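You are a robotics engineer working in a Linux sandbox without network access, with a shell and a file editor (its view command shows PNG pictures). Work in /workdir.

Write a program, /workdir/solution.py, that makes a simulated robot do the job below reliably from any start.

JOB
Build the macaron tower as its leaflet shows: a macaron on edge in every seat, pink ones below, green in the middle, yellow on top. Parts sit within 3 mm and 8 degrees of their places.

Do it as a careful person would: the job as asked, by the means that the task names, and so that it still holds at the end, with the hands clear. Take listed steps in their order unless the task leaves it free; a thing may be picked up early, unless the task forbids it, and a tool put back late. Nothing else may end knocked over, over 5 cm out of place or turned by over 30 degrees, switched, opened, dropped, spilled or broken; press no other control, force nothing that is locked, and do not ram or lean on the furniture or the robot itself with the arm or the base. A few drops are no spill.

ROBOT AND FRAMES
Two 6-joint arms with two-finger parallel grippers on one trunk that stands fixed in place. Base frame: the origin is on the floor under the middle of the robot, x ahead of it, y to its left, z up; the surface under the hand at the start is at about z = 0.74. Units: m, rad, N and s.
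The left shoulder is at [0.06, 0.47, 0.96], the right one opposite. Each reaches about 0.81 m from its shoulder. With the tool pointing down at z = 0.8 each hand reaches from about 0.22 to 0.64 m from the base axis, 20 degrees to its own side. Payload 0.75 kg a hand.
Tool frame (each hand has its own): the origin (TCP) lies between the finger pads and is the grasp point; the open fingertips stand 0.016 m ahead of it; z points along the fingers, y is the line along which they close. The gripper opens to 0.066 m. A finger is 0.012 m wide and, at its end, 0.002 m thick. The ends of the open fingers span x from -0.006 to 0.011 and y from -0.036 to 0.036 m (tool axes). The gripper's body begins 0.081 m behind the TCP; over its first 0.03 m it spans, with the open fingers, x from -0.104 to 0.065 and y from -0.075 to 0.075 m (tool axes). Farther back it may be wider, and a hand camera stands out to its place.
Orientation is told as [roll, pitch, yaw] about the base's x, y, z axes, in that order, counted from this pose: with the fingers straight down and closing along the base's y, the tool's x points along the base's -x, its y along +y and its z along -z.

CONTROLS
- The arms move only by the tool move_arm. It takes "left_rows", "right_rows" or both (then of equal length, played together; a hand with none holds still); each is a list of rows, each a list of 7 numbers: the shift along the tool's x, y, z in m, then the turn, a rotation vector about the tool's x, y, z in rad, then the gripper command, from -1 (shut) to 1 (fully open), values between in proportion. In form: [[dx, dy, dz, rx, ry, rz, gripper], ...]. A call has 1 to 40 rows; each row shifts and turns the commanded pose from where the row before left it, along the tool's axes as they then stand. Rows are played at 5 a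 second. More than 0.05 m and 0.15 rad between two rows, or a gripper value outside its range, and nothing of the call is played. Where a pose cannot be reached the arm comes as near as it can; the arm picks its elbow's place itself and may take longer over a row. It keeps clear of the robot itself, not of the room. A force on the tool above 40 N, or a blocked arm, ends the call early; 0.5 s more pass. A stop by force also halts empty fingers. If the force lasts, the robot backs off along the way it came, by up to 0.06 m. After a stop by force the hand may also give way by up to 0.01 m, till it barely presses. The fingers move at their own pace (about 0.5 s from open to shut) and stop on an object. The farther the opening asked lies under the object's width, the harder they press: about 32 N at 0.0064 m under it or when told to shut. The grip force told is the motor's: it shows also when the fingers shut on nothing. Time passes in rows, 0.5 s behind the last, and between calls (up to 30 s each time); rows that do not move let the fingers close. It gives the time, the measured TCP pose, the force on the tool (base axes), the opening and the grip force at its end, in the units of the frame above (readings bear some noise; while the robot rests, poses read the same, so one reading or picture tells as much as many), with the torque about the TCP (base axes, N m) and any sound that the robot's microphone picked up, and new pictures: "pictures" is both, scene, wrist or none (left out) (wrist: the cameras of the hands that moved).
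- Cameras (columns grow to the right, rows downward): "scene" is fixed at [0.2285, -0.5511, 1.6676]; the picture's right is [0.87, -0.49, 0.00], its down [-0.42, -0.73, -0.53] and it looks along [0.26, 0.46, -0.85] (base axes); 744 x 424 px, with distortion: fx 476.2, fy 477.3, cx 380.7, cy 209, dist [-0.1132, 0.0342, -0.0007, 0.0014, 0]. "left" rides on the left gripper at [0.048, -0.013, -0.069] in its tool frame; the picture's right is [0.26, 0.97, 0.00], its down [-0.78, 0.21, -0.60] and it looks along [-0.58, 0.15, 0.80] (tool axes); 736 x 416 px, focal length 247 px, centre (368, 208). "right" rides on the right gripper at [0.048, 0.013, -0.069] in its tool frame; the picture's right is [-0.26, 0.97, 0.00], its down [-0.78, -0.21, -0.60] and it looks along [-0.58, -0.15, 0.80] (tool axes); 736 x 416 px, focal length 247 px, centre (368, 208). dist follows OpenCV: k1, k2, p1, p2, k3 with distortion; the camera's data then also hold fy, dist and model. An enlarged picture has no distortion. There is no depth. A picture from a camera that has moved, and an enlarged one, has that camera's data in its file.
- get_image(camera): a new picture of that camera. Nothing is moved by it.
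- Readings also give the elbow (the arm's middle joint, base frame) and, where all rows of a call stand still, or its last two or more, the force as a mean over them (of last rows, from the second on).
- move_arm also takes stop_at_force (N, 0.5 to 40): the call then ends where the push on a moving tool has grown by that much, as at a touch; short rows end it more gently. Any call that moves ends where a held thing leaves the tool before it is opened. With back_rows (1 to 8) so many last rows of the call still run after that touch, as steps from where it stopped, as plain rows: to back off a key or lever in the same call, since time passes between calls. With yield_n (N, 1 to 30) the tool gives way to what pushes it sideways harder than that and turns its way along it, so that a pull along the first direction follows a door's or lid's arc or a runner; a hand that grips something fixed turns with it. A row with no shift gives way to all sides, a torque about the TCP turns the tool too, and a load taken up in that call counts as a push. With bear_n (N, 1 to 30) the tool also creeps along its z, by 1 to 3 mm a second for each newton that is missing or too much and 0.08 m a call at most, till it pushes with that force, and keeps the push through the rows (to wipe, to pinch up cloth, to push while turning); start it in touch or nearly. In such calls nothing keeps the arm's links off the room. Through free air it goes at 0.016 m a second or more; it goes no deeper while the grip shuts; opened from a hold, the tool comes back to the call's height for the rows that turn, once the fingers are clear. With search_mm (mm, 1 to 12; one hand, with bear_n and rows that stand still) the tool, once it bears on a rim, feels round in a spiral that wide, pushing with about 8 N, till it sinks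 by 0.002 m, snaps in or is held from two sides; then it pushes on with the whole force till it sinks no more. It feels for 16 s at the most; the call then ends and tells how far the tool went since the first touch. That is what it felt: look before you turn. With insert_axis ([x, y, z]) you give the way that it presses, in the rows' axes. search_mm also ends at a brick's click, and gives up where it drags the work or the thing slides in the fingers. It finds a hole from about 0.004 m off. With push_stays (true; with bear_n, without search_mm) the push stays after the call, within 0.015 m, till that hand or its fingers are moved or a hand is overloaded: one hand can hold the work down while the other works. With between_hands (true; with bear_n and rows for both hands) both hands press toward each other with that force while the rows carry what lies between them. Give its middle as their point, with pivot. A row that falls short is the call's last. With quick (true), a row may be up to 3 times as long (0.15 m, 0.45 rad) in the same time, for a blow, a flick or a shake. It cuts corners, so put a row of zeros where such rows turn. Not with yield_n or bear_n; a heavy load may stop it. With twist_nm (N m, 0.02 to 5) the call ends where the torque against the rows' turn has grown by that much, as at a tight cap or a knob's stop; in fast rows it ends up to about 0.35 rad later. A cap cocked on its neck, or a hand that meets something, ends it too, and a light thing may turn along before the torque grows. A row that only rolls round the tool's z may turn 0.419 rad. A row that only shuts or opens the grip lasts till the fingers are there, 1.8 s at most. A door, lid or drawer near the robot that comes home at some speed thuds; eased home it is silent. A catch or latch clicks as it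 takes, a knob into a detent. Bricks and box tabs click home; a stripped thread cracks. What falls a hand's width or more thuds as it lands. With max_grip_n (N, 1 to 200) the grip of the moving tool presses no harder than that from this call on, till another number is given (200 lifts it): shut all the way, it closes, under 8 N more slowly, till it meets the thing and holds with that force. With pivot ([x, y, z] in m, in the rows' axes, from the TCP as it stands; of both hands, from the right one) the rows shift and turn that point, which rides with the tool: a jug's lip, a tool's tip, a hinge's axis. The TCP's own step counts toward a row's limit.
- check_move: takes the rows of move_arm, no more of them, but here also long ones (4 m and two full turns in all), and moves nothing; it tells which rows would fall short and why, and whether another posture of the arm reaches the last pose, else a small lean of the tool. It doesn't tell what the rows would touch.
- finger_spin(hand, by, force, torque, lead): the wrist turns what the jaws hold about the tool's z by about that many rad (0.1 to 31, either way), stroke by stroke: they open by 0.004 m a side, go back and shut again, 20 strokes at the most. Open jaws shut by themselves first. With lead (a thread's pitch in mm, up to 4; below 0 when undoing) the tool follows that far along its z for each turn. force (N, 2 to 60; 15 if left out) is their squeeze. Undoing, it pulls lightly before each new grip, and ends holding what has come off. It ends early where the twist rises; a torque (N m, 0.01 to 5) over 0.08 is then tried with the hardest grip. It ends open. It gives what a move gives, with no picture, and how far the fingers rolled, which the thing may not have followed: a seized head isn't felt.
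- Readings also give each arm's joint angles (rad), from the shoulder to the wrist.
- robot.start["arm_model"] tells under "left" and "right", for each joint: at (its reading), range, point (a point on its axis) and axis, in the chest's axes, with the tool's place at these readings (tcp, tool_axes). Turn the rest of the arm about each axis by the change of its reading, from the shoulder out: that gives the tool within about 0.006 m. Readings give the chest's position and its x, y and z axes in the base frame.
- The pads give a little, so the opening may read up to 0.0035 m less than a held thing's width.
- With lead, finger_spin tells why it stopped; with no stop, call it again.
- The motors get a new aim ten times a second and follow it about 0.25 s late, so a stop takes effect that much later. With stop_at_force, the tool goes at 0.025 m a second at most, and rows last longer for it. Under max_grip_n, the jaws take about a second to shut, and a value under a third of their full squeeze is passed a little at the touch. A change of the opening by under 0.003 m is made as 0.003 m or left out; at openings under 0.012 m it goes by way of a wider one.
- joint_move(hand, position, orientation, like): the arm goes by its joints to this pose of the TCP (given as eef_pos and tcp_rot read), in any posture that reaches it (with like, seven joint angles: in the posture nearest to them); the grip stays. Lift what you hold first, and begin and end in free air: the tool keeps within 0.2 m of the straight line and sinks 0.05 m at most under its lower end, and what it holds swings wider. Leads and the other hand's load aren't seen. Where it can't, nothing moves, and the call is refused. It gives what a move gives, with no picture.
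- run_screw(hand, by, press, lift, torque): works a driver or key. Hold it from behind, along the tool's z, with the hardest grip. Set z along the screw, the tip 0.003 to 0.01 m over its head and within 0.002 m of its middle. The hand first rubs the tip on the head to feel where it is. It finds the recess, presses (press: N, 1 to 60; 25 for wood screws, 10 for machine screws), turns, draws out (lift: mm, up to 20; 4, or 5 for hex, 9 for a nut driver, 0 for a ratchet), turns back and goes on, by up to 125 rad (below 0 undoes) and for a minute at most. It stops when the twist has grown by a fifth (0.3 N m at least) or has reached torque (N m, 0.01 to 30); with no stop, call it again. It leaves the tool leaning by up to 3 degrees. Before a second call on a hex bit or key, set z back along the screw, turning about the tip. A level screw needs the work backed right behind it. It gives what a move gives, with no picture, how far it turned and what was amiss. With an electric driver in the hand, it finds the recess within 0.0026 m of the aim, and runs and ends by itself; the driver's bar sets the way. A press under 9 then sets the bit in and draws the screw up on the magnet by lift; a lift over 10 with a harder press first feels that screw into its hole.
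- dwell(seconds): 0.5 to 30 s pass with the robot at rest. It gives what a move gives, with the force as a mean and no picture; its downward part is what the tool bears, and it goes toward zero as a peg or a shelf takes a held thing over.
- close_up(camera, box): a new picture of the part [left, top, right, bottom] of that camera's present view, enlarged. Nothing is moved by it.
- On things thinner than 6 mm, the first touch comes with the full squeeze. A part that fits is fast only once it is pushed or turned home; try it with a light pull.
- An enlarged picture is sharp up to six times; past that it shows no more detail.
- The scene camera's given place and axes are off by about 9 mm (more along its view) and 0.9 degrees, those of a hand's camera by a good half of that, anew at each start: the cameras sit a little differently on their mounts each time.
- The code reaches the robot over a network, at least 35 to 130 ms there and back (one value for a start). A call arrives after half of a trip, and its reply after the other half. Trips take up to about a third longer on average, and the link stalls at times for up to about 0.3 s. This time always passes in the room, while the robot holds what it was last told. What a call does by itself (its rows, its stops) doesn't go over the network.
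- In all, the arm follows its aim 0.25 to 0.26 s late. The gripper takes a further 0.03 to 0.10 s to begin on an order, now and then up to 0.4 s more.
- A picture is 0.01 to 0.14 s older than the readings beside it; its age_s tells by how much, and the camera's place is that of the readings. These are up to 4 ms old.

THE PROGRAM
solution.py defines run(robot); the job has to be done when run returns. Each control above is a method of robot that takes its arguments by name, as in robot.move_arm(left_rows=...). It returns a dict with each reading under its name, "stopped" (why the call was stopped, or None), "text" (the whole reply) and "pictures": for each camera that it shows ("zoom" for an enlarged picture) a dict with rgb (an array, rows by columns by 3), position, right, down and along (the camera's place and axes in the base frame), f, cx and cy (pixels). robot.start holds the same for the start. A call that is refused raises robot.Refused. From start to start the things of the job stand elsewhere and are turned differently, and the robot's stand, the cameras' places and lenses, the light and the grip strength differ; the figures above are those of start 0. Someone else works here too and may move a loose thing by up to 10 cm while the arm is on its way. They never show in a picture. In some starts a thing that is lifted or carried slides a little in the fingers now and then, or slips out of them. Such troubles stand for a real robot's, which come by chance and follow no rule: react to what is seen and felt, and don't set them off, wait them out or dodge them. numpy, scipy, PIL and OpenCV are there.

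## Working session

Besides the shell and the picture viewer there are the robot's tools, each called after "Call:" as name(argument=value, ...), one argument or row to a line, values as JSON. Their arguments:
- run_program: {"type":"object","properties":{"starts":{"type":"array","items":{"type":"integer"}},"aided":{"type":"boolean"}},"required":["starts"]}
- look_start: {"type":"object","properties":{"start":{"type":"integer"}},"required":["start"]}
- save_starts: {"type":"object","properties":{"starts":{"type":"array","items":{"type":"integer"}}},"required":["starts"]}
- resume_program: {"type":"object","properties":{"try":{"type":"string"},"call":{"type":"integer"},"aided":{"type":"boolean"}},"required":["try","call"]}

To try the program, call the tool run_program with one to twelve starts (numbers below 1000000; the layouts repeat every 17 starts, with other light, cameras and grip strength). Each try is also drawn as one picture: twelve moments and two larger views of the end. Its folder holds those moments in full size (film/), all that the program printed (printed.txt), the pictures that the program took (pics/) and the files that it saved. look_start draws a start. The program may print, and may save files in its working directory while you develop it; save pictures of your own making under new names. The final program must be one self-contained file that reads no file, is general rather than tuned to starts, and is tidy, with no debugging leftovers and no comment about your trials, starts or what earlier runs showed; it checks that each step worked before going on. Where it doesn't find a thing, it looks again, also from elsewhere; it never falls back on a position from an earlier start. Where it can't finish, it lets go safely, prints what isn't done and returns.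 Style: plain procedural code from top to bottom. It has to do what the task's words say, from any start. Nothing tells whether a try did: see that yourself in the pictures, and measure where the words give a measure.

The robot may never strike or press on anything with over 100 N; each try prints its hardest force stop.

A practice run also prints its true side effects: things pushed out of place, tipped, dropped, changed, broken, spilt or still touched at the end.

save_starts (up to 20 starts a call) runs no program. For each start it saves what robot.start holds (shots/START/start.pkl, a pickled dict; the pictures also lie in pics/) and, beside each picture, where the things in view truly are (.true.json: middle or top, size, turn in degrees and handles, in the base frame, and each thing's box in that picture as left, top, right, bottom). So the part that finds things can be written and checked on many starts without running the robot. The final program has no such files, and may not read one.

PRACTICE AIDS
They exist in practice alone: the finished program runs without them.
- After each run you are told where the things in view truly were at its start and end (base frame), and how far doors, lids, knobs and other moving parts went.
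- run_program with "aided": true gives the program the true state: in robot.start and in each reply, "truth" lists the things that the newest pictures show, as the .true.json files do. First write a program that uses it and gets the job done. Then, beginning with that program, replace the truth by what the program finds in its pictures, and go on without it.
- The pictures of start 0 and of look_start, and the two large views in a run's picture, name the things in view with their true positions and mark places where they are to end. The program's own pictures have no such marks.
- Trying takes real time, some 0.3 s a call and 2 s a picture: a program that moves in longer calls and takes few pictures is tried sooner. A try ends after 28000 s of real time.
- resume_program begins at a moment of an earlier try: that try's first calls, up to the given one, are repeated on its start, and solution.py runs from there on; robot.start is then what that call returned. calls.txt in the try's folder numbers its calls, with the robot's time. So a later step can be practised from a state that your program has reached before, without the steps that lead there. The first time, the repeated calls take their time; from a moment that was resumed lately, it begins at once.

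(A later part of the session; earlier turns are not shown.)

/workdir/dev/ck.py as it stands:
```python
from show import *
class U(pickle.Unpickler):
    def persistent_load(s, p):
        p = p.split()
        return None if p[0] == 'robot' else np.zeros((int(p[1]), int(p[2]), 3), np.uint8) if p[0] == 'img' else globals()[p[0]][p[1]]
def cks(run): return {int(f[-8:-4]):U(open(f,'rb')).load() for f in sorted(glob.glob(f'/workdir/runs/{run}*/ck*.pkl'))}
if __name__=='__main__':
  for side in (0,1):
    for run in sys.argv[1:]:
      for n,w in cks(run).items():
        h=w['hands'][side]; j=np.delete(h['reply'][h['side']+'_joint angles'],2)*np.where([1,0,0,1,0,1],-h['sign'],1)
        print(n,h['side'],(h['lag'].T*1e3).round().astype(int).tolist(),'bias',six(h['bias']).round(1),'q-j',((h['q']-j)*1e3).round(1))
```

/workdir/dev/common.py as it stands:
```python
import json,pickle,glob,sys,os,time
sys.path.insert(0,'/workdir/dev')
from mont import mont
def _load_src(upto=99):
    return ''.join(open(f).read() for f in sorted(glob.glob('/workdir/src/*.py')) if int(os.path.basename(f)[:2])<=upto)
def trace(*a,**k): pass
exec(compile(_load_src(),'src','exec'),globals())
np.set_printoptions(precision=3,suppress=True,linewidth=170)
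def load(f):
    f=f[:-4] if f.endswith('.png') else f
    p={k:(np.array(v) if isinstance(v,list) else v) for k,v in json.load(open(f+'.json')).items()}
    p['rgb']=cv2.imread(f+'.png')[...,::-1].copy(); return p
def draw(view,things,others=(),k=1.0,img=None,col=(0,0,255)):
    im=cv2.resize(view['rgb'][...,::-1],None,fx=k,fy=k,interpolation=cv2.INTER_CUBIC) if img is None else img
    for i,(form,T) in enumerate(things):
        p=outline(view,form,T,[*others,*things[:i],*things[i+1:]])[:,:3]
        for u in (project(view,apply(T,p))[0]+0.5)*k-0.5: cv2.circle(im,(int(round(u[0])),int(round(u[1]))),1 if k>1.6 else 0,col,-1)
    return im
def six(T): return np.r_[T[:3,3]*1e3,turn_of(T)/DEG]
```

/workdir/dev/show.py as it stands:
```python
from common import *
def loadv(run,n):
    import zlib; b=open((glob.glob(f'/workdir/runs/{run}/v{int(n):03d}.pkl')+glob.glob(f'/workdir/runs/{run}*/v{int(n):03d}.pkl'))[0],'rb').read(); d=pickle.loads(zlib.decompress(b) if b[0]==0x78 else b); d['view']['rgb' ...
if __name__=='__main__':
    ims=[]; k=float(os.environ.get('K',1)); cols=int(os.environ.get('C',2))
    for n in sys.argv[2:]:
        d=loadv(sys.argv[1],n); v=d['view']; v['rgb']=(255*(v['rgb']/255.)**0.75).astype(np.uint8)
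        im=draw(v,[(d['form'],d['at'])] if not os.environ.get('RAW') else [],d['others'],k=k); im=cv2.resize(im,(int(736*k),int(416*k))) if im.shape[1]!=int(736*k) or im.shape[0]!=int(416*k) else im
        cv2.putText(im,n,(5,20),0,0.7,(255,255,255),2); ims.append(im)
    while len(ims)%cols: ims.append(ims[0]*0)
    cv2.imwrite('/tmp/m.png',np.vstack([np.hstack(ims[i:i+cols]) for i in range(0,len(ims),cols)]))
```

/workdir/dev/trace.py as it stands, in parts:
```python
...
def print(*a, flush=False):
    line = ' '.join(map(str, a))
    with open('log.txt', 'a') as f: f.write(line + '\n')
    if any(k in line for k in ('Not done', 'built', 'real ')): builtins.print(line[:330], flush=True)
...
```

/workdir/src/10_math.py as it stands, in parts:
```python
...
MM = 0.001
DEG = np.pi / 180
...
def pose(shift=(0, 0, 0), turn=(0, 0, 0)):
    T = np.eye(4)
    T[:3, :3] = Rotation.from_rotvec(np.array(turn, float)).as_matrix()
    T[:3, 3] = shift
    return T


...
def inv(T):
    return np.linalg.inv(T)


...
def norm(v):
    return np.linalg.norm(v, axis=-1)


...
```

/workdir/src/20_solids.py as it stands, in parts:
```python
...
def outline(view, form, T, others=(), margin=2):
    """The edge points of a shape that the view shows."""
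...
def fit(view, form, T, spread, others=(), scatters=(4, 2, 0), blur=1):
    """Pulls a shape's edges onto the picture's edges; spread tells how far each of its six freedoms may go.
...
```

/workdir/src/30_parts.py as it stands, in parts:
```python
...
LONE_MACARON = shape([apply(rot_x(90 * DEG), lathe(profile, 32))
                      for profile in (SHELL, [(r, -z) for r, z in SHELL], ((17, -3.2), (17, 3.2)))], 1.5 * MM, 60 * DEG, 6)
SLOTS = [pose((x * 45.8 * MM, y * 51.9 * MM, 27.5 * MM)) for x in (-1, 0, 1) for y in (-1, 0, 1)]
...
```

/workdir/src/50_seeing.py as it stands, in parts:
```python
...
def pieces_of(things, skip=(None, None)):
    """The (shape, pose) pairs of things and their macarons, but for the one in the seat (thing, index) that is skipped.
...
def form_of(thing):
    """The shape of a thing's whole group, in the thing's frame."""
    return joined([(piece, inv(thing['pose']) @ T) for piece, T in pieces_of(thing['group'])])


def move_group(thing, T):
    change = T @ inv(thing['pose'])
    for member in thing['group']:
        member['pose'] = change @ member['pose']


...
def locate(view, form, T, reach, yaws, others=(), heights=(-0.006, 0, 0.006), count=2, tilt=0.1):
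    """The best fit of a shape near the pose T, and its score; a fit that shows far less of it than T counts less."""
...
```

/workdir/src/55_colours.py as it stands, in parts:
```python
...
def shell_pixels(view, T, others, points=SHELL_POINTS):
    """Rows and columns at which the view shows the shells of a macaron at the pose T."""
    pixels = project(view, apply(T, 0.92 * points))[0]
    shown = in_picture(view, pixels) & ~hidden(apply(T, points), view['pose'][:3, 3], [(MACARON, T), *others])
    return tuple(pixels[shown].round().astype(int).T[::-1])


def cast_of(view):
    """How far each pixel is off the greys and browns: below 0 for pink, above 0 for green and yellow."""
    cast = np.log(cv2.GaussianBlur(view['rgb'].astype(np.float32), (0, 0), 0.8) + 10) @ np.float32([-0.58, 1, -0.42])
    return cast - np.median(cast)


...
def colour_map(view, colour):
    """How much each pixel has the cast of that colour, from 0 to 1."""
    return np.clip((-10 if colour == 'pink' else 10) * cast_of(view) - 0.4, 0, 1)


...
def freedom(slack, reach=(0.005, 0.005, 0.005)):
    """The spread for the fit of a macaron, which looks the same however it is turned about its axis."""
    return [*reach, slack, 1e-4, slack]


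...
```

View /tmp/m.png

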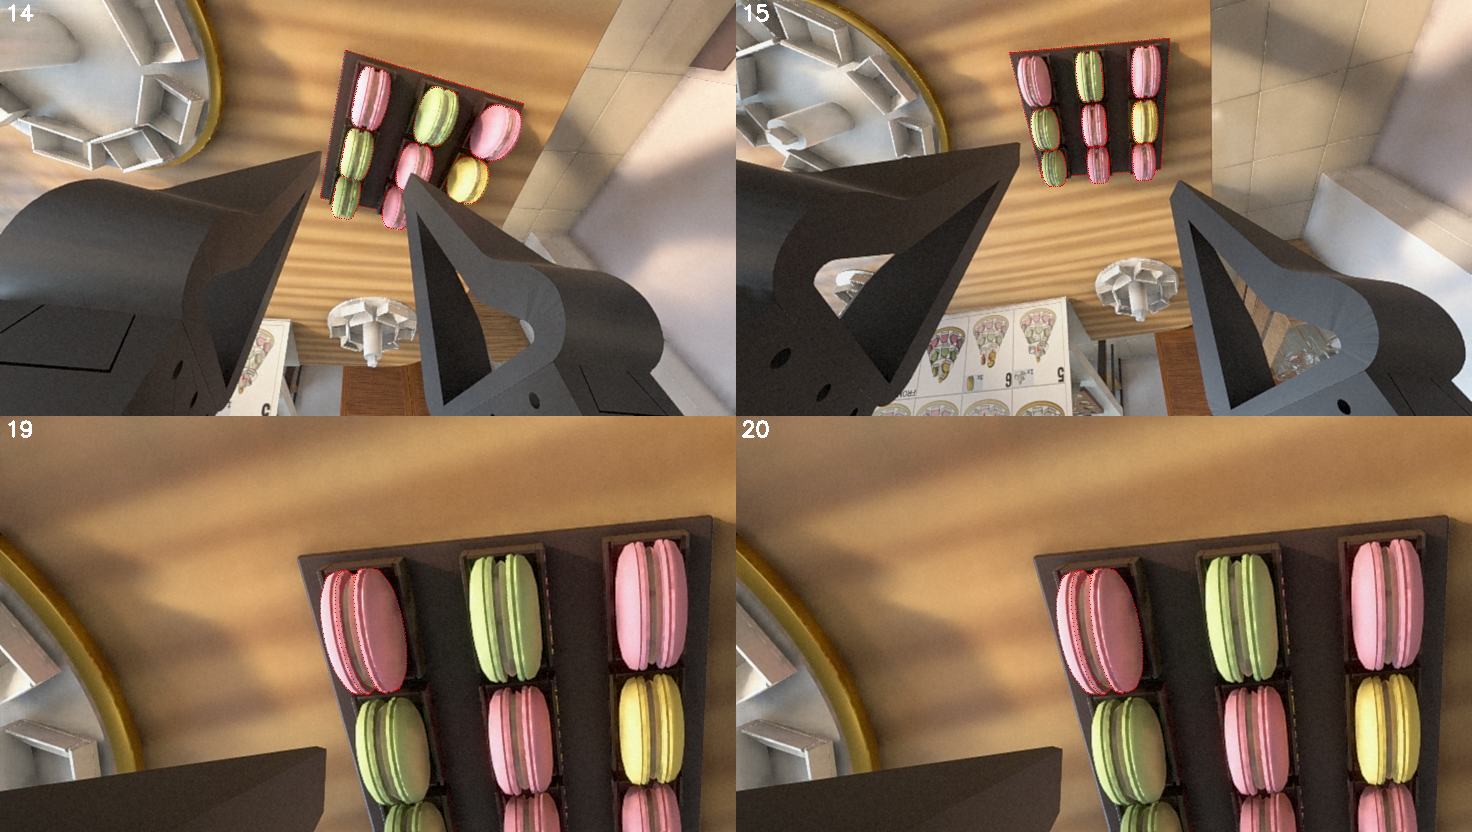

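```bash
cd /workdir/dev && cat > t_38.py <<'EOF'
from ck import *
w=cks('031_start38')[56]; rack=w['racks'][0]
for n in (14,15,21):
    d=loadv('031_start38',n); v=d['view']; rack['pose']=d['at']
    for k in range(9):
        others=d['others']+pieces_of([rack],(rack,k)); place=d['at']@SLOTS[k]
        T,score=fit(v,LONE_MACARON,place,freedom(0.08,[0.003]*3),others,(6,3,0))
        px=shell_pixels(v,T,others); c=v['rgb'][px]; m=colour_map(v,rack['filled'][k])[px]; fair=c.max(1)<245
        print(n,k,rack['filled'][k],six(inv(place)@T).round(1),'score %.2f'%score,'share %.2f'%m.mean(),'fair %d/%d %.2f'%(fair.sum(),len(c),m[fair].mean() if fair.any() else -1),'cast',np.percentile(cast_of(v)[px],[10,50,90]).round(2))
d=loadv('031_start38',14); v=d['view']
cv2.imwrite('/tmp/m.png',cv2.resize(np.hstack([v['rgb'][30:240,300:540,::-1],np.dstack([255*colour_map(v,'pink')[30:240,300:540]]*3).astype(np.uint8)]),None,fx=3,fy=3,interpolation=cv2.INTER_CUBIC))
EOF
python3 t_38.py; grep -h " seated " ../runs/03[01]*/log.txt | awk '{print $(NF-2)}' | sort -n | head -30 | tr '\n' ' '; grep -h " count " ../runs/03[01]*/log.txt | cut -c12-120 | awk '{m=1; for(i=1;i<=NF;i++){gsub(/[\[\]]/,"",$i); if ($i ~ /^[01]\.[0-9]*$/ && $i+0<m) m=$i+0}; printf "%s ", m}'
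```

```text
14 0 pink [-0.4 -0.1  1.3 -1.8 -0.  -0.5] score 0.85 share 0.37 fair 61/143 0.75 cast [-0.35 -0.05 -0.02]
14 1 green [-0.2 -0.2  0.5 -0.2 -0.   0.4] score 0.82 share 1.00 fair 122/141 1.00 cast [0.17 0.24 0.28]
14 2 pink [-0.  -0.1  0.1  0.9  0.   0.9] score 0.80 share 0.96 fair 107/141 0.99 cast [-0.35 -0.28 -0.12]
14 3 green [-0.6 -0.2  1.7 -1.7 -0.  -0.7] score 0.87 share 0.83 fair 92/144 0.90 cast [0.1  0.14 0.28]
14 4 pink [ 0.1 -0.1  0.5 -0.5  0.   0.1] score 0.82 share 0.95 fair 120/130 0.96 cast [-0.31 -0.27 -0.12]
14 5 yellow [ 1.   0.9 -1.6  0.3 -0.  -1.1] score 0.75 share 1.00 fair 112/137 1.00 cast [0.17 0.21 0.23]
14 6 green [-0.9 -0.2  1.5 -1.3 -0.  -1.4] score 0.77 share 0.98 fair 140/142 0.99 cast [0.15 0.22 0.26]
14 7 pink [ 1.5  0.6 -2.   0.8 -0.  -0.8] score 0.81 share 1.00 fair 115/117 1.00 cast [-0.33 -0.3  -0.25]
0 0.8913 0.9347 0.9374 0.9406 0.9408 0.941 0.9415 0.9429 0.9429 0.944 0.9453 0.946 0.9519 0.9584 0.9613 0.9673 0.9757 0.9759 0.9762 0.9791 0.9814 0.9895 0.9905 0.9907 0.991 0.9911 0.9917 0.9918 0.9929 0.999 0.991 0.902 0.999 0.992 0.876 1 1 0.922 0.974 0.994 0.933 0.999 0.997 0.886 1 1 0.957 0.988 0.995 0.911 0.998 0.992 0.905 0.997 0.977 0.864 1 1 0.952 0.956 0.992 0.941 1 0.974 0.932 0.98 0.994 0.949 0.984 0.994 0.852 1 0.994 0.841 1 0.966 0.877 1 0.984 0.915 0.999 0.999 0.898 0.999 0.946 0.861 /workdir/dev/t_38.py:9: RuntimeWarning: Mean of empty slice.
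  print(n,k,rack['filled'][k],six(inv(place)@T).round(1),'score %.2f'%score,'share %.2f'%m.mean(),'fair %d/%d %.2f'%(fair.sum(),len(c),m[fair].mean() if fair.any() else -1),'cast',np.percentile(cast_of(v)[px],[10,50,90]).round(2))
numpy/_core/_methods.py:144: RuntimeWarning: invalid value encountered in divide
  ret = ret.dtype.type(ret / rcount)
Traceback (most recent call last):
  File "/workdir/dev/t_38.py", line 9, in <module>
    print(n,k,rack['filled'][k],six(inv(place)@T).round(1),'score %.2f'%score,'share %.2f'%m.mean(),'fair %d/%d %.2f'%(fair.sum(),len(c),m[fair].mean() if fair.any() else -1),'cast',np.percentile(cast_of(v)[px],[10,50,90]).round(2))
                                                                                                                                                                                      ~~~~~~~~~~~~~^^^^^^^^^^^^^^^^^^^^^^^^^^^
IndexError: index -1 is out of bounds for axis 0 with size 0
```

View /tmp/m.png

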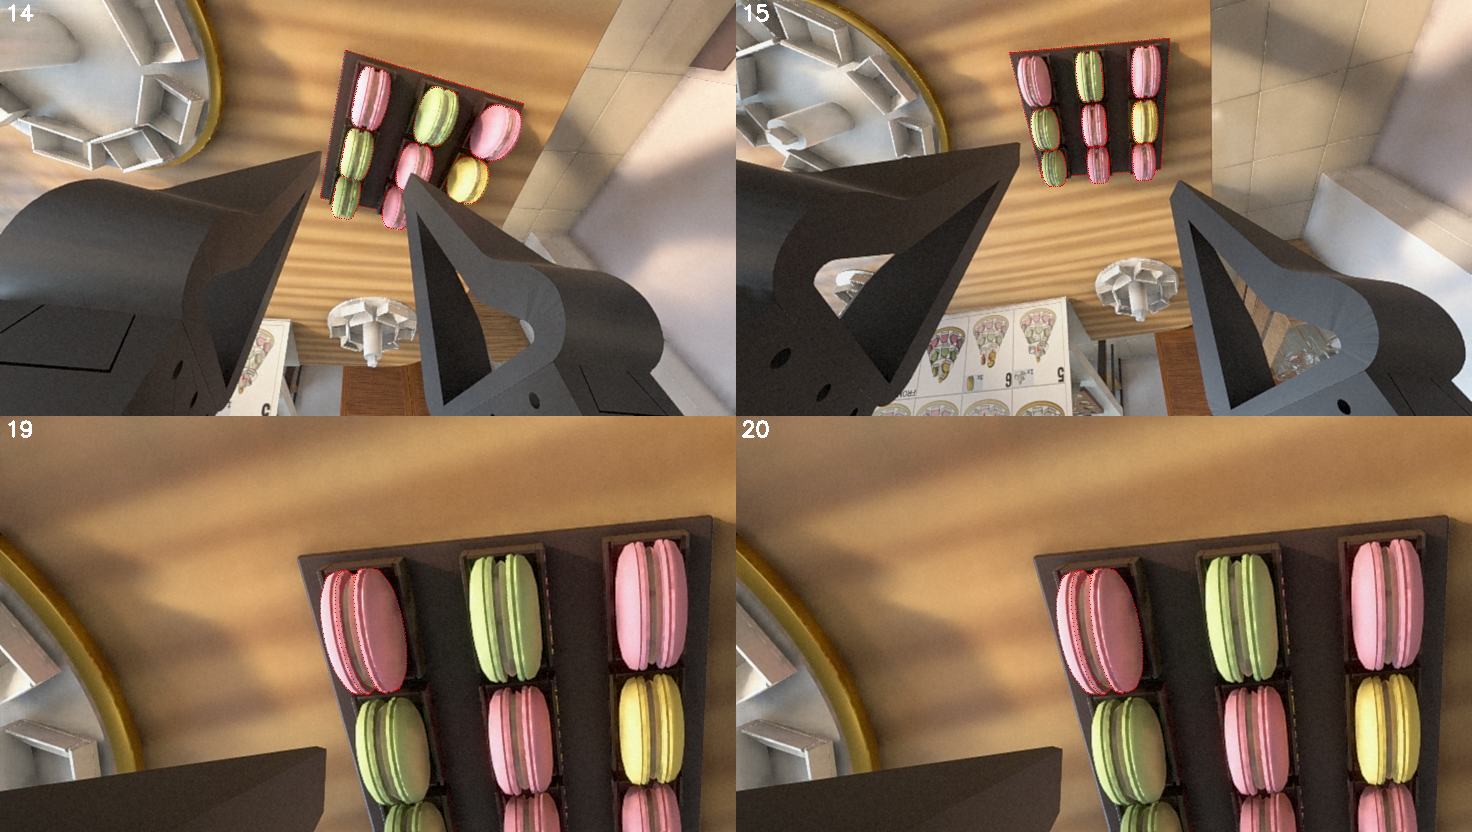

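```bash
cd /workdir/dev && cat > t_empty.py <<'EOF'
from ck import *
import warnings; warnings.simplefilter('ignore')
R=[]
for run in sys.argv[1:]:
    C=cks(run); keys=sorted(C); last=None; side=0
    L=open(f'/workdir/runs/{run}/log.txt').read().split('\n')
    for i,l in enumerate(L):
        p=l.split()
        if len(p)<4: continue
        if p[2]=='=====': w=C[int(p[0])]; colour=p[3]; phase='take'
        if p[2]=='plan': side=p[3]
        if p[2]=='target': phase='put'; k=int(p[-2])
        if p[2]=='look' and 'w' in dir() and i%2==0 and w['step'] in (4,6,8) and ' miss ' in L[i+1]+L[i+2]:
            d=loadv(run,int(p[-1][1:])); v=d['view']
            if phase=='take' and p[3]=='rack': thing=min(w['racks'],key=lambda r:norm((r['pose']-d['at'])[:3,3])); ks=range(9)
            elif phase=='put' and p[3]!='rack':
                thing={4:w['base'],6:w['middle'],8:w['top']}[w['step']]; ks=range(len(thing['seats']))
            else: continue
            move_group(thing,d['at'])
            for kk in list(ks)[i%4//2::2]:
                if phase=='put' and kk==k: continue
                others=d['others']+pieces_of(thing['group'],(thing,kk)); place=thing['pose']@thing['seats'][kk]
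                shown=len(outline(v,LONE_MACARON,place,others))
                if shown<100: continue
                T,score=fit(v,LONE_MACARON,place,freedom(0.08,[0.003]*3),others,(6,3,0))
                px=shell_pixels(v,T,others); c=v['rgb'][px]; m=colour_map(v,thing['filled'][kk] or colour)[px]; fair=c.max(1)<245
                R.append((phase=='put',bool(thing['filled'][kk]),score,m.mean() if len(m)>25 else 0,m[fair].mean() if fair.sum()>15 else 0,shown))
                if not thing['filled'][kk] and score>0.6: print(run,p[-1],kk,np.array(R[-1]),flush=True)
R=np.array(R,float)
for put in (0,1):
    for full in (0,1):
        r=R[(R[:,0]==put)&(R[:,1]==full)]; pc=[0,1,5,50,95,99,100]
        print('tier' if put else 'rack','full' if full else 'empty',len(r),'score',np.percentile(r[:,2],pc).round(2),'share',np.percentile(r[:,3],pc).round(2),'fair',np.percentile(r[:,4],pc).round(2),'sum',np.percentile(r[:,2]+0.3*r[:,4],pc).round(2))
EOF
(timeout 550 python3 t_empty.py 031_start33 031_start36 031_start40 > /tmp/e1.txt 2>&1 &  timeout 550 python3 t_empty.py 031_start35 031_start43 030_start27 > /tmp/e2.txt 2>&1; wait); cat /tmp/e1.txt /tmp/e2.txt
```

```text
rack empty 122 score [0.14 0.17 0.21 0.34 0.54 0.57 0.57] share [0.   0.   0.   0.   0.23 0.29 0.46] fair [0.   0.   0.   0.   0.23 0.29 0.46] sum [0.14 0.17 0.22 0.36 0.54 0.57 0.57]
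rack full 167 score [0.57 0.63 0.7  0.78 0.87 0.89 0.9 ] share [0.66 0.9  0.98 1.   1.   1.   1.  ] fair [0.62 0.89 0.98 1.   1.   1.   1.  ] sum [0.86 0.93 0.99 1.08 1.16 1.18 1.2 ]
tier empty 44 score [0.21 0.22 0.26 0.39 0.5  0.56 0.56] share [0.   0.   0.   0.   0.01 0.04 0.06] fair [0.   0.   0.   0.   0.01 0.04 0.06] sum [0.21 0.22 0.26 0.39 0.5  0.56 0.56]
tier full 47 score [0.53 0.53 0.55 0.71 0.8  0.83 0.84] share [0.86 0.87 0.91 1.   1.   1.   1.  ] fair [0.86 0.87 0.91 1.   1.   1.   1.  ] sum [0.81 0.81 0.85 1.01 1.1  1.13 1.14]
rack empty 106 score [0.17 0.2  0.22 0.33 0.52 0.54 0.55] share [0.   0.   0.   0.   0.19 0.31 0.33] fair [0.   0.   0.   0.   0.19 0.31 0.33] sum [0.17 0.2  0.23 0.35 0.52 0.54 0.55]
rack full 139 score [0.59 0.65 0.72 0.8  0.87 0.88 0.9 ] share [0.82 0.96 0.99 1.   1.   1.   1.  ] fair [0.82 0.97 1.   1.   1.   1.   1.  ] sum [0.88 0.95 1.01 1.1  1.17 1.18 1.2 ]
tier empty 46 score [0.16 0.19 0.24 0.4  0.54 0.56 0.57] share [0.   0.   0.   0.   0.07 0.1  0.11] fair [0.   0.   0.   0.   0.07 0.1  0.11] sum [0.16 0.19 0.24 0.4  0.54 0.56 0.57]
tier full 44 score [0.56 0.56 0.61 0.74 0.83 0.86 0.87] share [0.88 0.91 0.97 1.   1.   1.   1.  ] fair [0.8  0.87 0.97 1.   1.   1.   1.  ] sum [0.86 0.86 0.87 1.04 1.13 1.16 1.17]
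```

```bash
cd /workdir && grep -n -B32 -A22 "PUT FAILED" runs/031_start43/log.txt | cut -c1-150
```

```text
509- 688 1240s look rack [-1.4 -0.7 -3.1 | 0.2 -0.8 -2.8] 0.7068 v225
510- 688 1240s miss [-0.9 5.0 -8.6 | -0.0 -0.6 -2.8] 
511- 694 1247s lined [-1.1 -0.4 1.7 | -0.2 -0.0 0.2] 
512- 695 1247s look rack [0.1 -0.1 0.6 | -0.5 -0.4 0.0] 0.6848 v226
513- 695 1247s miss [-1.3 -0.1 2.6 | 0.2 0.4 0.1] 
514- 701 1254s lined [-0.2 0.3 1.3 | 0.1 -0.1 -0.1] 
515- 702 1254s look rack [-0.6 0.1 -0.0 | 0.0 -0.3 0.3] 0.6963 v227
516- 702 1254s miss [-0.2 1.0 1.0 | 0.5 -0.1 0.0] 
517- 704 1257s end [0.3 -0.1 -0.7 | -0.1 -0.1 -0.1] 
518- 705 1259s grip 0.0406 
519- 707 1261s target top tier 2 0.5759 
520- 710 1272s look top tier [6.9 7.7 5.6 | 3.2 -1.4 3.5] 0.6837 v228
521- 710 1272s held [0.2 1.2 0.5 | -0.5 -0.0 0.1] [ 0.003 -0.     0.014] 0.7327 v229
522- 710 1272s miss [-8.3 8.8 -84.6 | -1.6 4.4 3.4] 
523- 712 1276s look top tier [0.5 -0.3 0.3 | -0.1 -0.7 -1.2] 0.6656 v230
524- 712 1276s held [0.1 -0.3 0.7 | -0.4 0.0 -0.2] [ 0.003 -0.     0.013] 0.75 v231
525- 712 1276s miss [-1.1 2.7 3.5 | -1.5 -0.2 -0.9] 
526- 718 1285s lined [-0.9 0.6 -1.1 | -0.0 0.3 -0.1] 
527- 719 1285s look top tier [-0.3 -0.1 0.0 | 0.1 0.1 0.0] 0.6687 v232
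528- 719 1285s held [0.2 -0.2 -0.2 | 1.4 -0.0 0.7] [ 0.003 -0.     0.013] 0.7426 v233
529- 719 1285s miss [-0.6 0.4 -1.0 | -0.1 -1.0 -0.7] 
530- 721 1289s BLOCKED [1.1 -2.2 -5.1 | 1.0 0.3 -0.3] 
531- 723 1291s look top tier [0.2 0.3 -0.3 | -0.1 -0.1 -0.0] 0.6635 v234
532- 723 1291s held [0.2 0.1 -0.1 | -0.2 -0.0 0.0] [ 0.003 -0.     0.013] 0.7441 v235
533- 723 1291s miss [-1.6 1.8 -6.2 | -0.3 0.1 0.0] 
534- 729 1298s lined [0.8 0.8 -0.3 | -0.2 -0.0 0.0] 
535- 730 1298s look top tier [-0.3 -0.2 0.2 | 0.2 0.0 -0.1] 0.6537 v236
536- 730 1298s held [0.2 -0.1 0.1 | 0.0 -0.0 -0.2] [ 0.003 -0.     0.013] 0.7373 v237
537- 730 1298s miss [0.5 0.6 -0.2 | -0.1 0.1 0.1] 
538- 732 1304s BLOCKED [0.1 -1.8 -5.1 | 0.7 0.2 -0.1] 
539- 734 1305s look top tier [0.4 -0.1 0.4 | 0.1 -0.2 0.1] 0.6281 v238
540- 734 1305s held [0.2 0.1 -0.1 | -0.0 0.0 0.2] [ 0.003 -0.     0.013] 0.7486 v239
541: 734 1305s PUT FAILED 0.0406 [365.4 51.0 934.6 | -163.8 41.7 2.8] 
542- 736 1312s look top tier [1.5 15.5 5.3 | 3.0 -1.5 1.2] 0.7019 v240
543- 736 1312s target top tier 1 0.5715 
544- 738 1324s look top tier [5.9 5.6 3.5 | 2.7 -2.1 0.1] 0.6819 v241
545- 738 1324s held [0.2 -0.1 0.5 | 0.3 -0.0 -0.8] [ 0.003 -0.     0.013] 0.7154 v242
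546- 738 1324s miss [-1.0 2.8 -94.3 | 3.3 -0.1 0.3] 
547- 740 1329s look top tier [1.8 -2.5 1.4 | -0.1 -0.1 -1.3] 0.6482 v243
548- 740 1329s held [0.2 -0.2 0.1 | 0.1 -0.0 -0.2] [ 0.003 -0.     0.012] 0.7339 v244
549- 740 1329s miss [-1.0 1.5 -5.6 | -0.1 0.4 -1.0] 
550- 746 1338s lined [1.4 2.3 0.3 | 0.1 -0.2 0.0] 
551- 747 1338s look top tier [1.3 -0.6 0.2 | 0.4 0.9 -0.3] 0.6807 v245
552- 747 1338s held [0.2 0.0 -0.0 | -0.2 -0.0 -0.0] [ 0.003 -0.     0.013] 0.7257 v246
553- 747 1338s miss [3.8 1.7 0.8 | -0.1 -1.0 -0.4] 
554- 753 1348s lined [-0.2 0.5 -0.6 | -0.2 -0.0 -0.0] 
555- 754 1348s look top tier [-0.9 0.3 -2.4 | -0.0 0.3 0.2] 0.6435 v247
556- 754 1348s held [0.2 0.1 -0.2 | 0.2 0.0 -0.0] [ 0.003 -0.     0.013] 0.7223 v248
557- 754 1348s miss [-1.0 1.0 -2.5 | -0.3 -0.5 0.2] 
558- 756 1353s end [0.4 -0.8 2.2 | 0.1 0.2 -0.1] 
559- 760 1357s look top tier [-0.0 0.4 1.8 | -0.2 -0.8 0.4] 0.678 v249
560- 760 1357s seated top tier 1 [0.1 0.3 -0.1 | 1.5 0.0 -0.5] 0.3 1 0.7566 v250
561- 760 1357s ===== yellow 2 2 0 
562- 760 1357s plan left 6 1.311 
563- 764 1372s look rack [-1.0 -2.5 2.4 | -0.1 0.1 -0.4] 0.9088 v251
```

```bash
cd /workdir/dev && python3 show.py 031_start43 232 236 238 247 && cp /tmp/m.png /tmp/m1.png && python3 show.py 031_start33 239 240 && python3 -c "
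import cv2,numpy as np
cv2.imwrite('/tmp/m.png',np.vstack([cv2.imread('/tmp/m1.png'),cv2.imread('/tmp/m.png')]))"; sed -n '716,734p' ../runs/031_start43/calls.txt | tr '\n' ';'
```

```text
716 1282.6 s move_arm;717 1283.7 s move_arm;718 1284.9 s move_arm;719 1285.1 s get_image;720 1287.8 s move_arm;721 1289.1 s move_arm;722 1290.6 s move_arm;723 1290.7 s get_image;724 1293.2 s move_arm;725 1294.3 s move_arm;726 1295.3 s move_arm;727 1296.3 s move_arm;728 1297.4 s move_arm;729 1298.5 s move_arm;730 1298.6 s get_image;731 1302.2 s move_arm;732 1303.5 s move_arm;733 1305.1 s move_arm;734 1305.2 s get_image;
```

View /tmp/m.png

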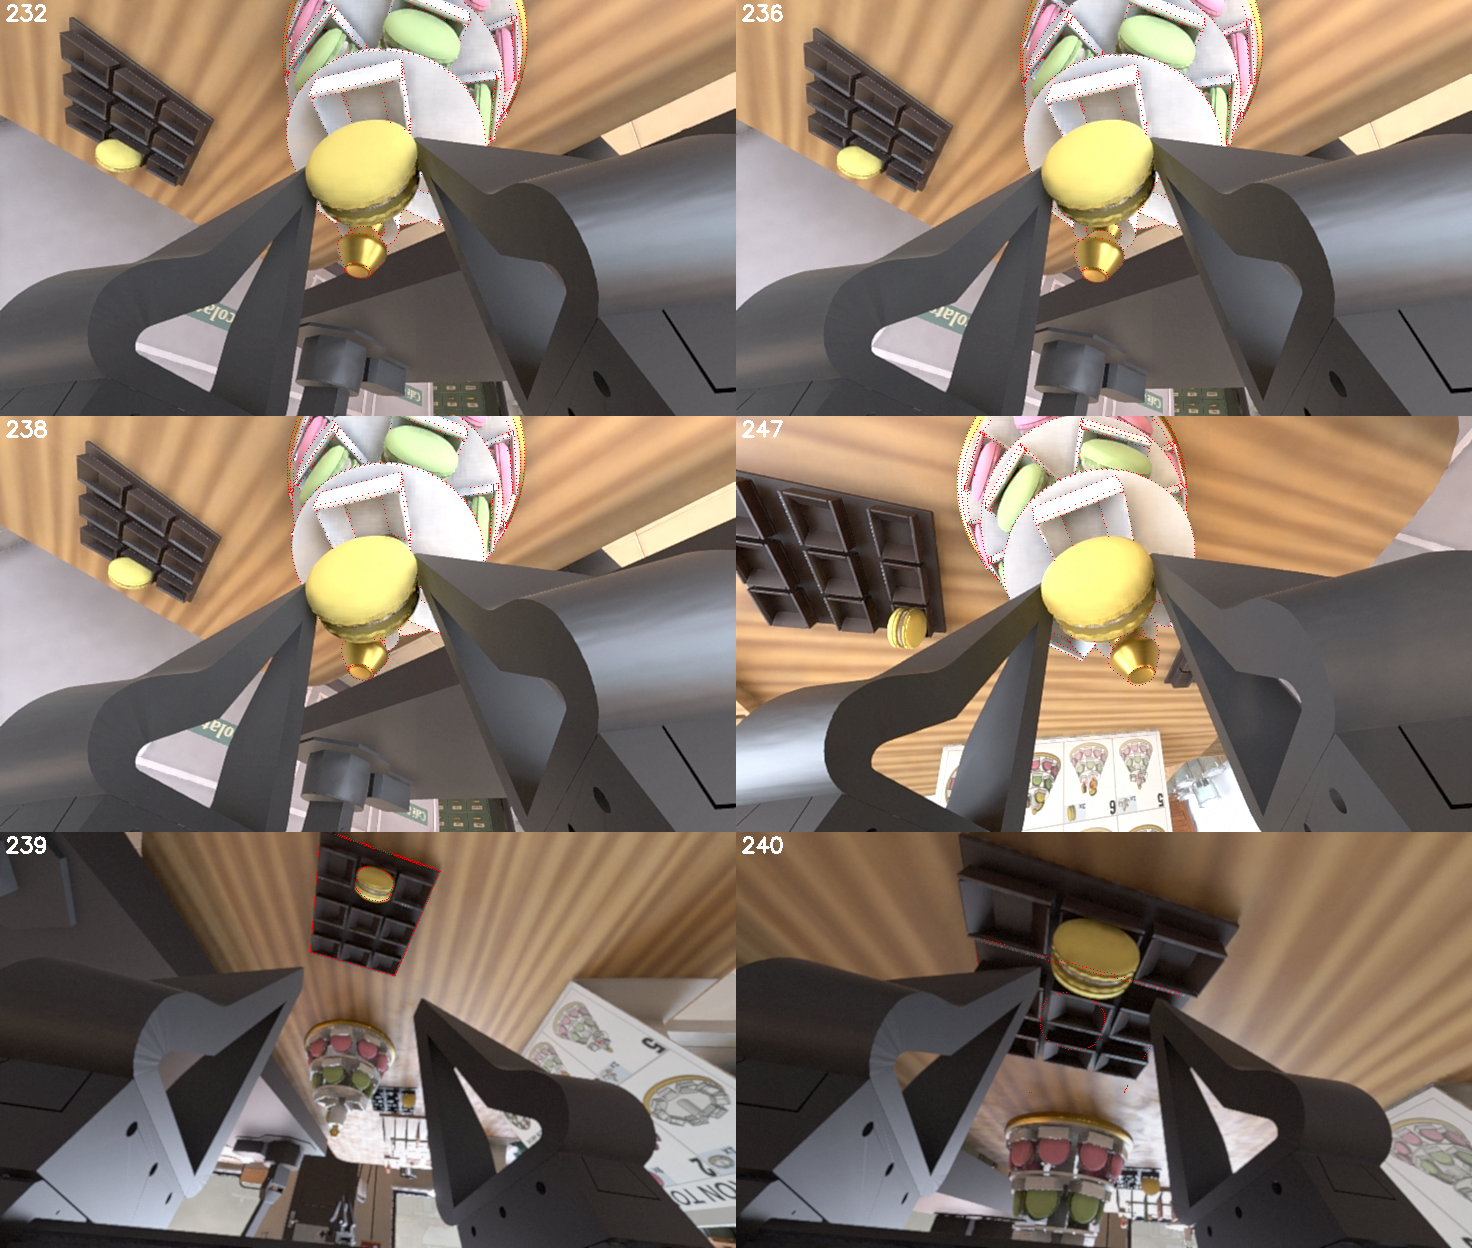

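```bash
cd /workdir/dev && cat > t_33.py <<'EOF'
from ck import *
d=loadv('031_start33',240); v=d['view']; known=d['at']@inv(pose(np.array([-4.6,-53.5,3.7])*MM,np.array([-8.6,-0.3,-0.6])*DEG))
w=cks('031_start33')[744]; rack=w['racks'][0]; form=form_of(rack)
for tilt in (0.015,0.1):
    T,s=locate(v,form,known,0.018,np.array([-5,0,5])*DEG,d['others'],tilt=tilt); print(tilt,six(inv(known)@T),s)
print(six(known)); 
cv2.imwrite('/tmp/m.png',draw(v,[(form,T)],d['others'],k=2))
EOF
python3 t_33.py; for r in ../runs/03[01]*; do grep " look " $r/log.txt | awk -v r=$r '{s=$(NF-1); if (s<0.57) print r,$0}'; done | cut -c9-130
```

```text
0.015 [ -3.838 -10.014  12.326  -0.489  -0.111  -0.611] 0.42521070394864174
0.1 [ -1.006 -11.838   4.039   2.594  -4.158   1.42 ] 0.4352116092757505
[419.926 316.91  740.057   0.032   0.035 -21.393]
030_start26  687 1132s look middle tier [-0.2 0.1 0.2 | 0.2 0.1 -0.2] 0.5645 v221
030_start26  728 1202s look rack [-1.6 3.1 1.4 | -0.0 0.4 0.4] 0.5646 v235
030_start26  731 1204s look rack [0.3 -0.4 -1.5 | -0.9 -0.7 -0.0] 0.536 v236
030_start27  397  709s look base [-0.0 -0.4 -0.2 | -0.1 -0.1 0.0] 0.5609 v133
030_start27  400  714s look base [-0.2 -0.4 -0.1 | -0.4 0.2 0.0] 0.5558 v135
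030_start27  409  724s look base [-0.1 -0.0 0.1 | 0.0 0.1 0.1] 0.5571 v137
030_start27  411  728s look base [-0.1 -0.2 -0.0 | -0.0 -0.1 0.0] 0.5432 v139
030_start27  417  740s look base [0.1 -0.1 -0.1 | -0.1 0.1 -0.0] 0.5607 v141
030_start27  647 1140s look middle tier [-0.0 -0.1 -0.1 | 0.1 -0.0 0.2] 0.5603 v221
030_start27  649 1143s look middle tier [0.1 0.1 0.1 | -0.2 -0.1 -0.2] 0.5657 v223
030_start27  655 1155s look middle tier [0.1 0.0 0.0 | -0.1 -0.1 0.2] 0.5673 v225
030_start28  395  716s look base [-0.2 -0.1 -0.8 | -0.2 0.5 -0.1] 0.5051 v125
030_start28  402  724s look base [-0.0 0.1 -0.2 | 0.1 0.1 0.0] 0.4978 v127
030_start28  411  736s look base [0.0 -0.2 -0.1 | -0.1 0.1 -0.0] 0.4892 v129
030_start28  413  740s look base [-0.1 -0.1 0.1 | -0.0 -0.1 0.0] 0.5024 v131
030_start28  419  754s look base [-0.0 0.0 -0.1 | -0.1 0.1 -0.0] 0.5099 v133
030_start32  441  758s look base [0.0 0.2 -0.1 | -0.1 0.0 0.0] 0.5621 v146
030_start32  443  762s look base [0.0 -0.1 0.1 | 0.1 -0.1 0.0] 0.5651 v148
031_start33  429  768s look base [-0.1 0.6 0.8 | -0.2 0.1 0.1] 0.5612 v133
031_start33  436  777s look base [-0.1 0.3 0.3 | -0.2 0.1 0.1] 0.5684 v135
031_start33  443  786s look base [0.0 0.2 0.2 | -0.0 -0.0 0.0] 0.5595 v137
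031_start33  445  789s look base [-0.0 0.0 -0.0 | -0.0 0.0 0.0] 0.5581 v139
031_start33  451  801s look base [-0.0 0.1 0.1 | 0.0 -0.0 0.1] 0.5517 v141
031_start33  687 1203s look middle tier [-1.0 -11.9 6.0 | 0.1 -1.9 -1.0] 0.5524 v217
031_start33  689 1215s look middle tier [-0.4 0.2 -0.8 | 0.0 0.2 -0.1] 0.5515 v218
031_start33  696 1224s look middle tier [0.2 -0.0 -1.0 | 0.2 0.2 -0.1] 0.5409 v220
031_start33  705 1235s look middle tier [0.5 -0.8 0.1 | 1.1 0.7 0.1] 0.5071 v222
031_start33  707 1238s look middle tier [-0.0 0.8 -0.4 | -1.0 -0.6 -0.0] 0.5137 v224
031_start33  713 1251s look middle tier [-0.3 0.4 1.0 | -0.4 -0.3 0.0] 0.526 v226
031_start33  750 1334s look rack [-4.6 -53.5 3.7 | -8.6 -0.3 -0.6] 0.5247 v240
031_start34  183  362s look base [0.2 -0.7 1.3 | 0.7 -0.7 0.4] 0.5407 v055
031_start34  190  370s look base [0.1 -0.2 -0.0 | -0.0 -0.0 0.0] 0.5436 v057
031_start34  196  377s look base [-0.4 0.2 0.0 | -0.0 0.1 -0.1] 0.5452 v059
031_start34  240  453s look rack [0.1 0.2 -0.5 | -0.0 -0.0 -0.1] 0.5641 v074
031_start34  326  582s look base [0.1 -0.1 0.4 | 0.4 0.1 -0.1] 0.5599 v100
031_start34  333  592s look base [-0.1 -0.0 0.1 | 0.0 0.0 0.0] 0.5493 v102
031_start34  339  600s look base [-0.2 -0.1 -0.7 | -0.2 -0.1 0.1] 0.5451 v104
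031_start34  404  722s look base [-1.7 1.2 -1.1 | 0.6 0.5 -0.0] 0.5348 v126
031_start34  409  728s look base [-0.2 0.1 -0.1 | -0.0 0.0 -0.0] 0.5399 v128
031_start34  418  739s look base [-0.1 -0.0 -0.1 | 0.1 -0.0 0.0] 0.5356 v130
031_start34  420  742s look base [-0.0 -0.0 -0.0 | -0.0 -0.0 0.1] 0.5329 v132
031_start34  426  754s look base [-0.0 -0.0 0.1 | -0.0 -0.0 -0.0] 0.5284 v134
031_start34  669 1158s look middle tier [7.8 -6.7 -8.3 | 0.8 -2.2 2.0] 0.5675 v213
031_start34  671 1172s look middle tier [3.4 1.7 -0.2 | -0.2 0.9 -0.4] 0.5286 v214
031_start34  678 1181s look middle tier [0.9 0.2 -0.6 | 0.3 -0.4 -0.1] 0.5179 v216
031_start34  687 1192s look middle tier [0.1 -0.4 -0.3 | -0.5 0.5 0.4] 0.523 v218
031_start34  689 1196s look middle tier [0.1 0.1 -0.5 | 0.2 -0.3 -0.2] 0.5047 v220
031_start34  695 1208s look middle tier [0.6 0.0 0.0 | 0.5 -0.2 -0.2] 0.5092 v222
031_start35  422  712s look base [14.2 1.2 4.1 | 0.0 -2.0 -1.6] 0.5694 v128
031_start35  424  722s look base [-2.5 -0.1 2.4 | 0.2 0.7 -0.1] 0.5416 v129
031_start35  431  730s look base [0.3 -0.5 0.2 | 0.1 0.2 -0.0] 0.5377 v131
031_start35  438  738s look base [0.0 -0.4 0.4 | -0.1 -0.0 -0.1] 0.5561 v133
031_start35  447  749s look base [0.2 -0.2 -0.1 | 0.1 -0.0 0.1] 0.5411 v135
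031_start35  449  752s look base [0.1 -0.1 -0.0 | 0.0 0.0 -0.0] 0.5393 v137
031_start35  455  764s look base [0.0 -0.2 -0.0 | -0.0 0.0 -0.1] 0.544 v139
031_start37  413  702s look base [0.2 -0.0 0.5 | 0.1 -0.2 0.0] 0.5546 v130
031_start37  415  705s look base [0.2 0.1 -0.1 | 0.1 0.0 -0.1] 0.5575 v132
031_start37  421  716s look base [-0.0 -0.1 0.2 | -0.1 0.1 0.0] 0.5613 v134
031_start40  436  754s look base [3.9 3.3 -4.3 | -0.4 1.0 -3.2] 0.5668 v134
031_start40  438  765s look base [-0.3 -1.1 -0.3 | -0.5 0.1 -0.0] 0.5023 v135
031_start40  443  772s look base [-0.1 -0.3 -0.4 | -0.3 0.2 -0.0] 0.5036 v137
031_start40  450  780s look base [0.1 0.0 -0.0 | 0.0 -0.0 -0.1] 0.4981 v139
031_start40  457  788s look base [0.0 -0.1 0.1 | 0.0 -0.0 0.0] 0.496 v141
031_start40  459  791s look base [-0.0 -0.1 0.1 | -0.0 0.0 0.0] 0.4984 v143
031_start40  465  802s look base [0.1 -0.0 0.1 | 0.0 -0.1 -0.0] 0.5175 v145
031_start40  724 1246s look middle tier [-0.3 0.2 0.2 | 0.6 0.2 -0.1] 0.5665 v232
031_start40  817 1420s look top tier [-0.2 -0.0 -0.3 | 0.0 -0.1 -0.0] 0.5661 v263
031_start40  824 1430s look top tier [-0.1 0.1 0.1 | 0.0 0.1 -0.1] 0.5682 v265
031_start41  275  553s look rack [0.1 -0.4 0.6 | -0.1 -0.1 0.4] 0.5605 v091
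031_start41  280  557s look rack [0.0 0.2 -0.1 | -0.0 -0.0 0.1] 0.5597 v092
031_start41  289  572s look base [0.2 -0.8 1.1 | 0.2 -0.1 0.2] 0.5462 v095
031_start41  302  586s look base [0.8 -0.7 0.1 | -0.3 -0.2 -0.0] 0.5692 v099
031_start41  329  637s look base [-0.6 0.3 0.7 | -0.2 -0.5 0.0] 0.5536 v110
031_start41  360  707s look base [-0.9 -0.6 -0.9 | -0.0 0.4 -0.0] 0.4964 v121
031_start41  367  715s look base [0.0 -0.2 -0.1 | -0.0 -0.1 -0.1] 0.5201 v123
031_start41  372  721s look base [-0.0 -0.1 0.1 | 0.0 -0.1 0.0] 0.5305 v125
031_start41  381  732s look base [-0.1 -0.2 0.2 | -0.0 0.0 -0.0] 0.5388 v127
031_start41  383  735s look base [-0.1 -0.1 0.0 | 0.0 0.1 -0.0] 0.5254 v129
031_start41  389  749s look base [0.3 0.1 0.2 | 0.1 -0.1 0.0] 0.5176 v131
031_start41  608 1132s look middle tier [-7.5 -6.7 -2.4 | -2.4 -0.2 1.7] 0.5162 v208
031_start41  610 1154s look middle tier [-1.3 0.2 -1.5 | -0.4 0.5 -0.5] 0.5342 v209
031_start41  617 1163s look middle tier [-0.2 0.2 -0.2 | 0.0 -0.2 0.1] 0.5195 v211
031_start41  626 1174s look middle tier [-0.1 -0.0 -0.4 | 0.0 0.1 -0.0] 0.5012 v213
031_start41  628 1177s look middle tier [-0.0 0.1 -0.2 | -0.0 -0.1 0.1] 0.5067 v215
031_start41  634 1189s look middle tier [-0.3 -0.0 -0.1 | -0.0 0.2 -0.1] 0.5182 v217
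031_start42  151  300s look base [-0.3 -0.3 -0.2 | 0.1 0.1 -0.0] 0.5697 v044
031_start42  358  648s look base [0.1 0.6 1.7 | 0.5 0.3 -0.3] 0.5641 v110
031_start42  365  655s look base [0.2 0.1 0.0 | 0.1 0.0 -0.1] 0.5686 v112
031_start42  404  736s look base [-0.1 -0.7 -0.5 | -0.3 0.4 -0.1] 0.5356 v125
031_start42  411  744s look base [0.1 -0.2 -0.5 | -0.1 0.1 -0.1] 0.5419 v127
031_start42  420  755s look base [-0.0 -0.3 -0.1 | 0.0 0.0 0.0] 0.5381 v129
031_start42  422  759s look base [0.0 -0.0 -0.2 | -0.0 0.0 -0.1] 0.5467 v131
031_start42  428  773s look base [0.0 -0.3 -0.4 | -0.1 0.0 -0.1] 0.5453 v133
031_start42  673 1189s look middle tier [-9.1 0.1 -2.3 | 0.7 0.8 -3.6] 0.5617 v213
031_start42  675 1201s look middle tier [-2.4 -0.5 -2.3 | -0.3 0.5 -0.1] 0.5621 v214
031_start42  682 1210s look middle tier [-0.6 0.2 -1.3 | -0.0 0.1 0.5] 0.5381 v216
031_start42  691 1222s look middle tier [-0.7 -0.0 -0.4 | 0.0 0.2 0.4] 0.5351 v218
031_start42  693 1226s look middle tier [-0.4 0.2 -0.0 | -0.1 -0.2 -0.8] 0.5522 v220
031_start42  699 1239s look middle tier [0.1 -0.8 -0.0 | 0.0 -0.2 0.9] 0.5309 v222
031_start42  740 1320s look rack [-3.5 -0.7 0.6 | -1.2 -0.6 -0.8] 0.5519 v236
031_start42  747 1327s look rack [0.1 -0.8 1.3 | -1.2 -0.2 0.1] 0.5288 v237
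031_start44  721 1245s look rack [1.3 3.0 1.5 | -0.1 1.1 0.5] 0.5426 v237
031_start44  728 1252s look rack [-0.3 -0.1 1.0 | -0.6 0.3 -0.1] 0.5475 v238
```

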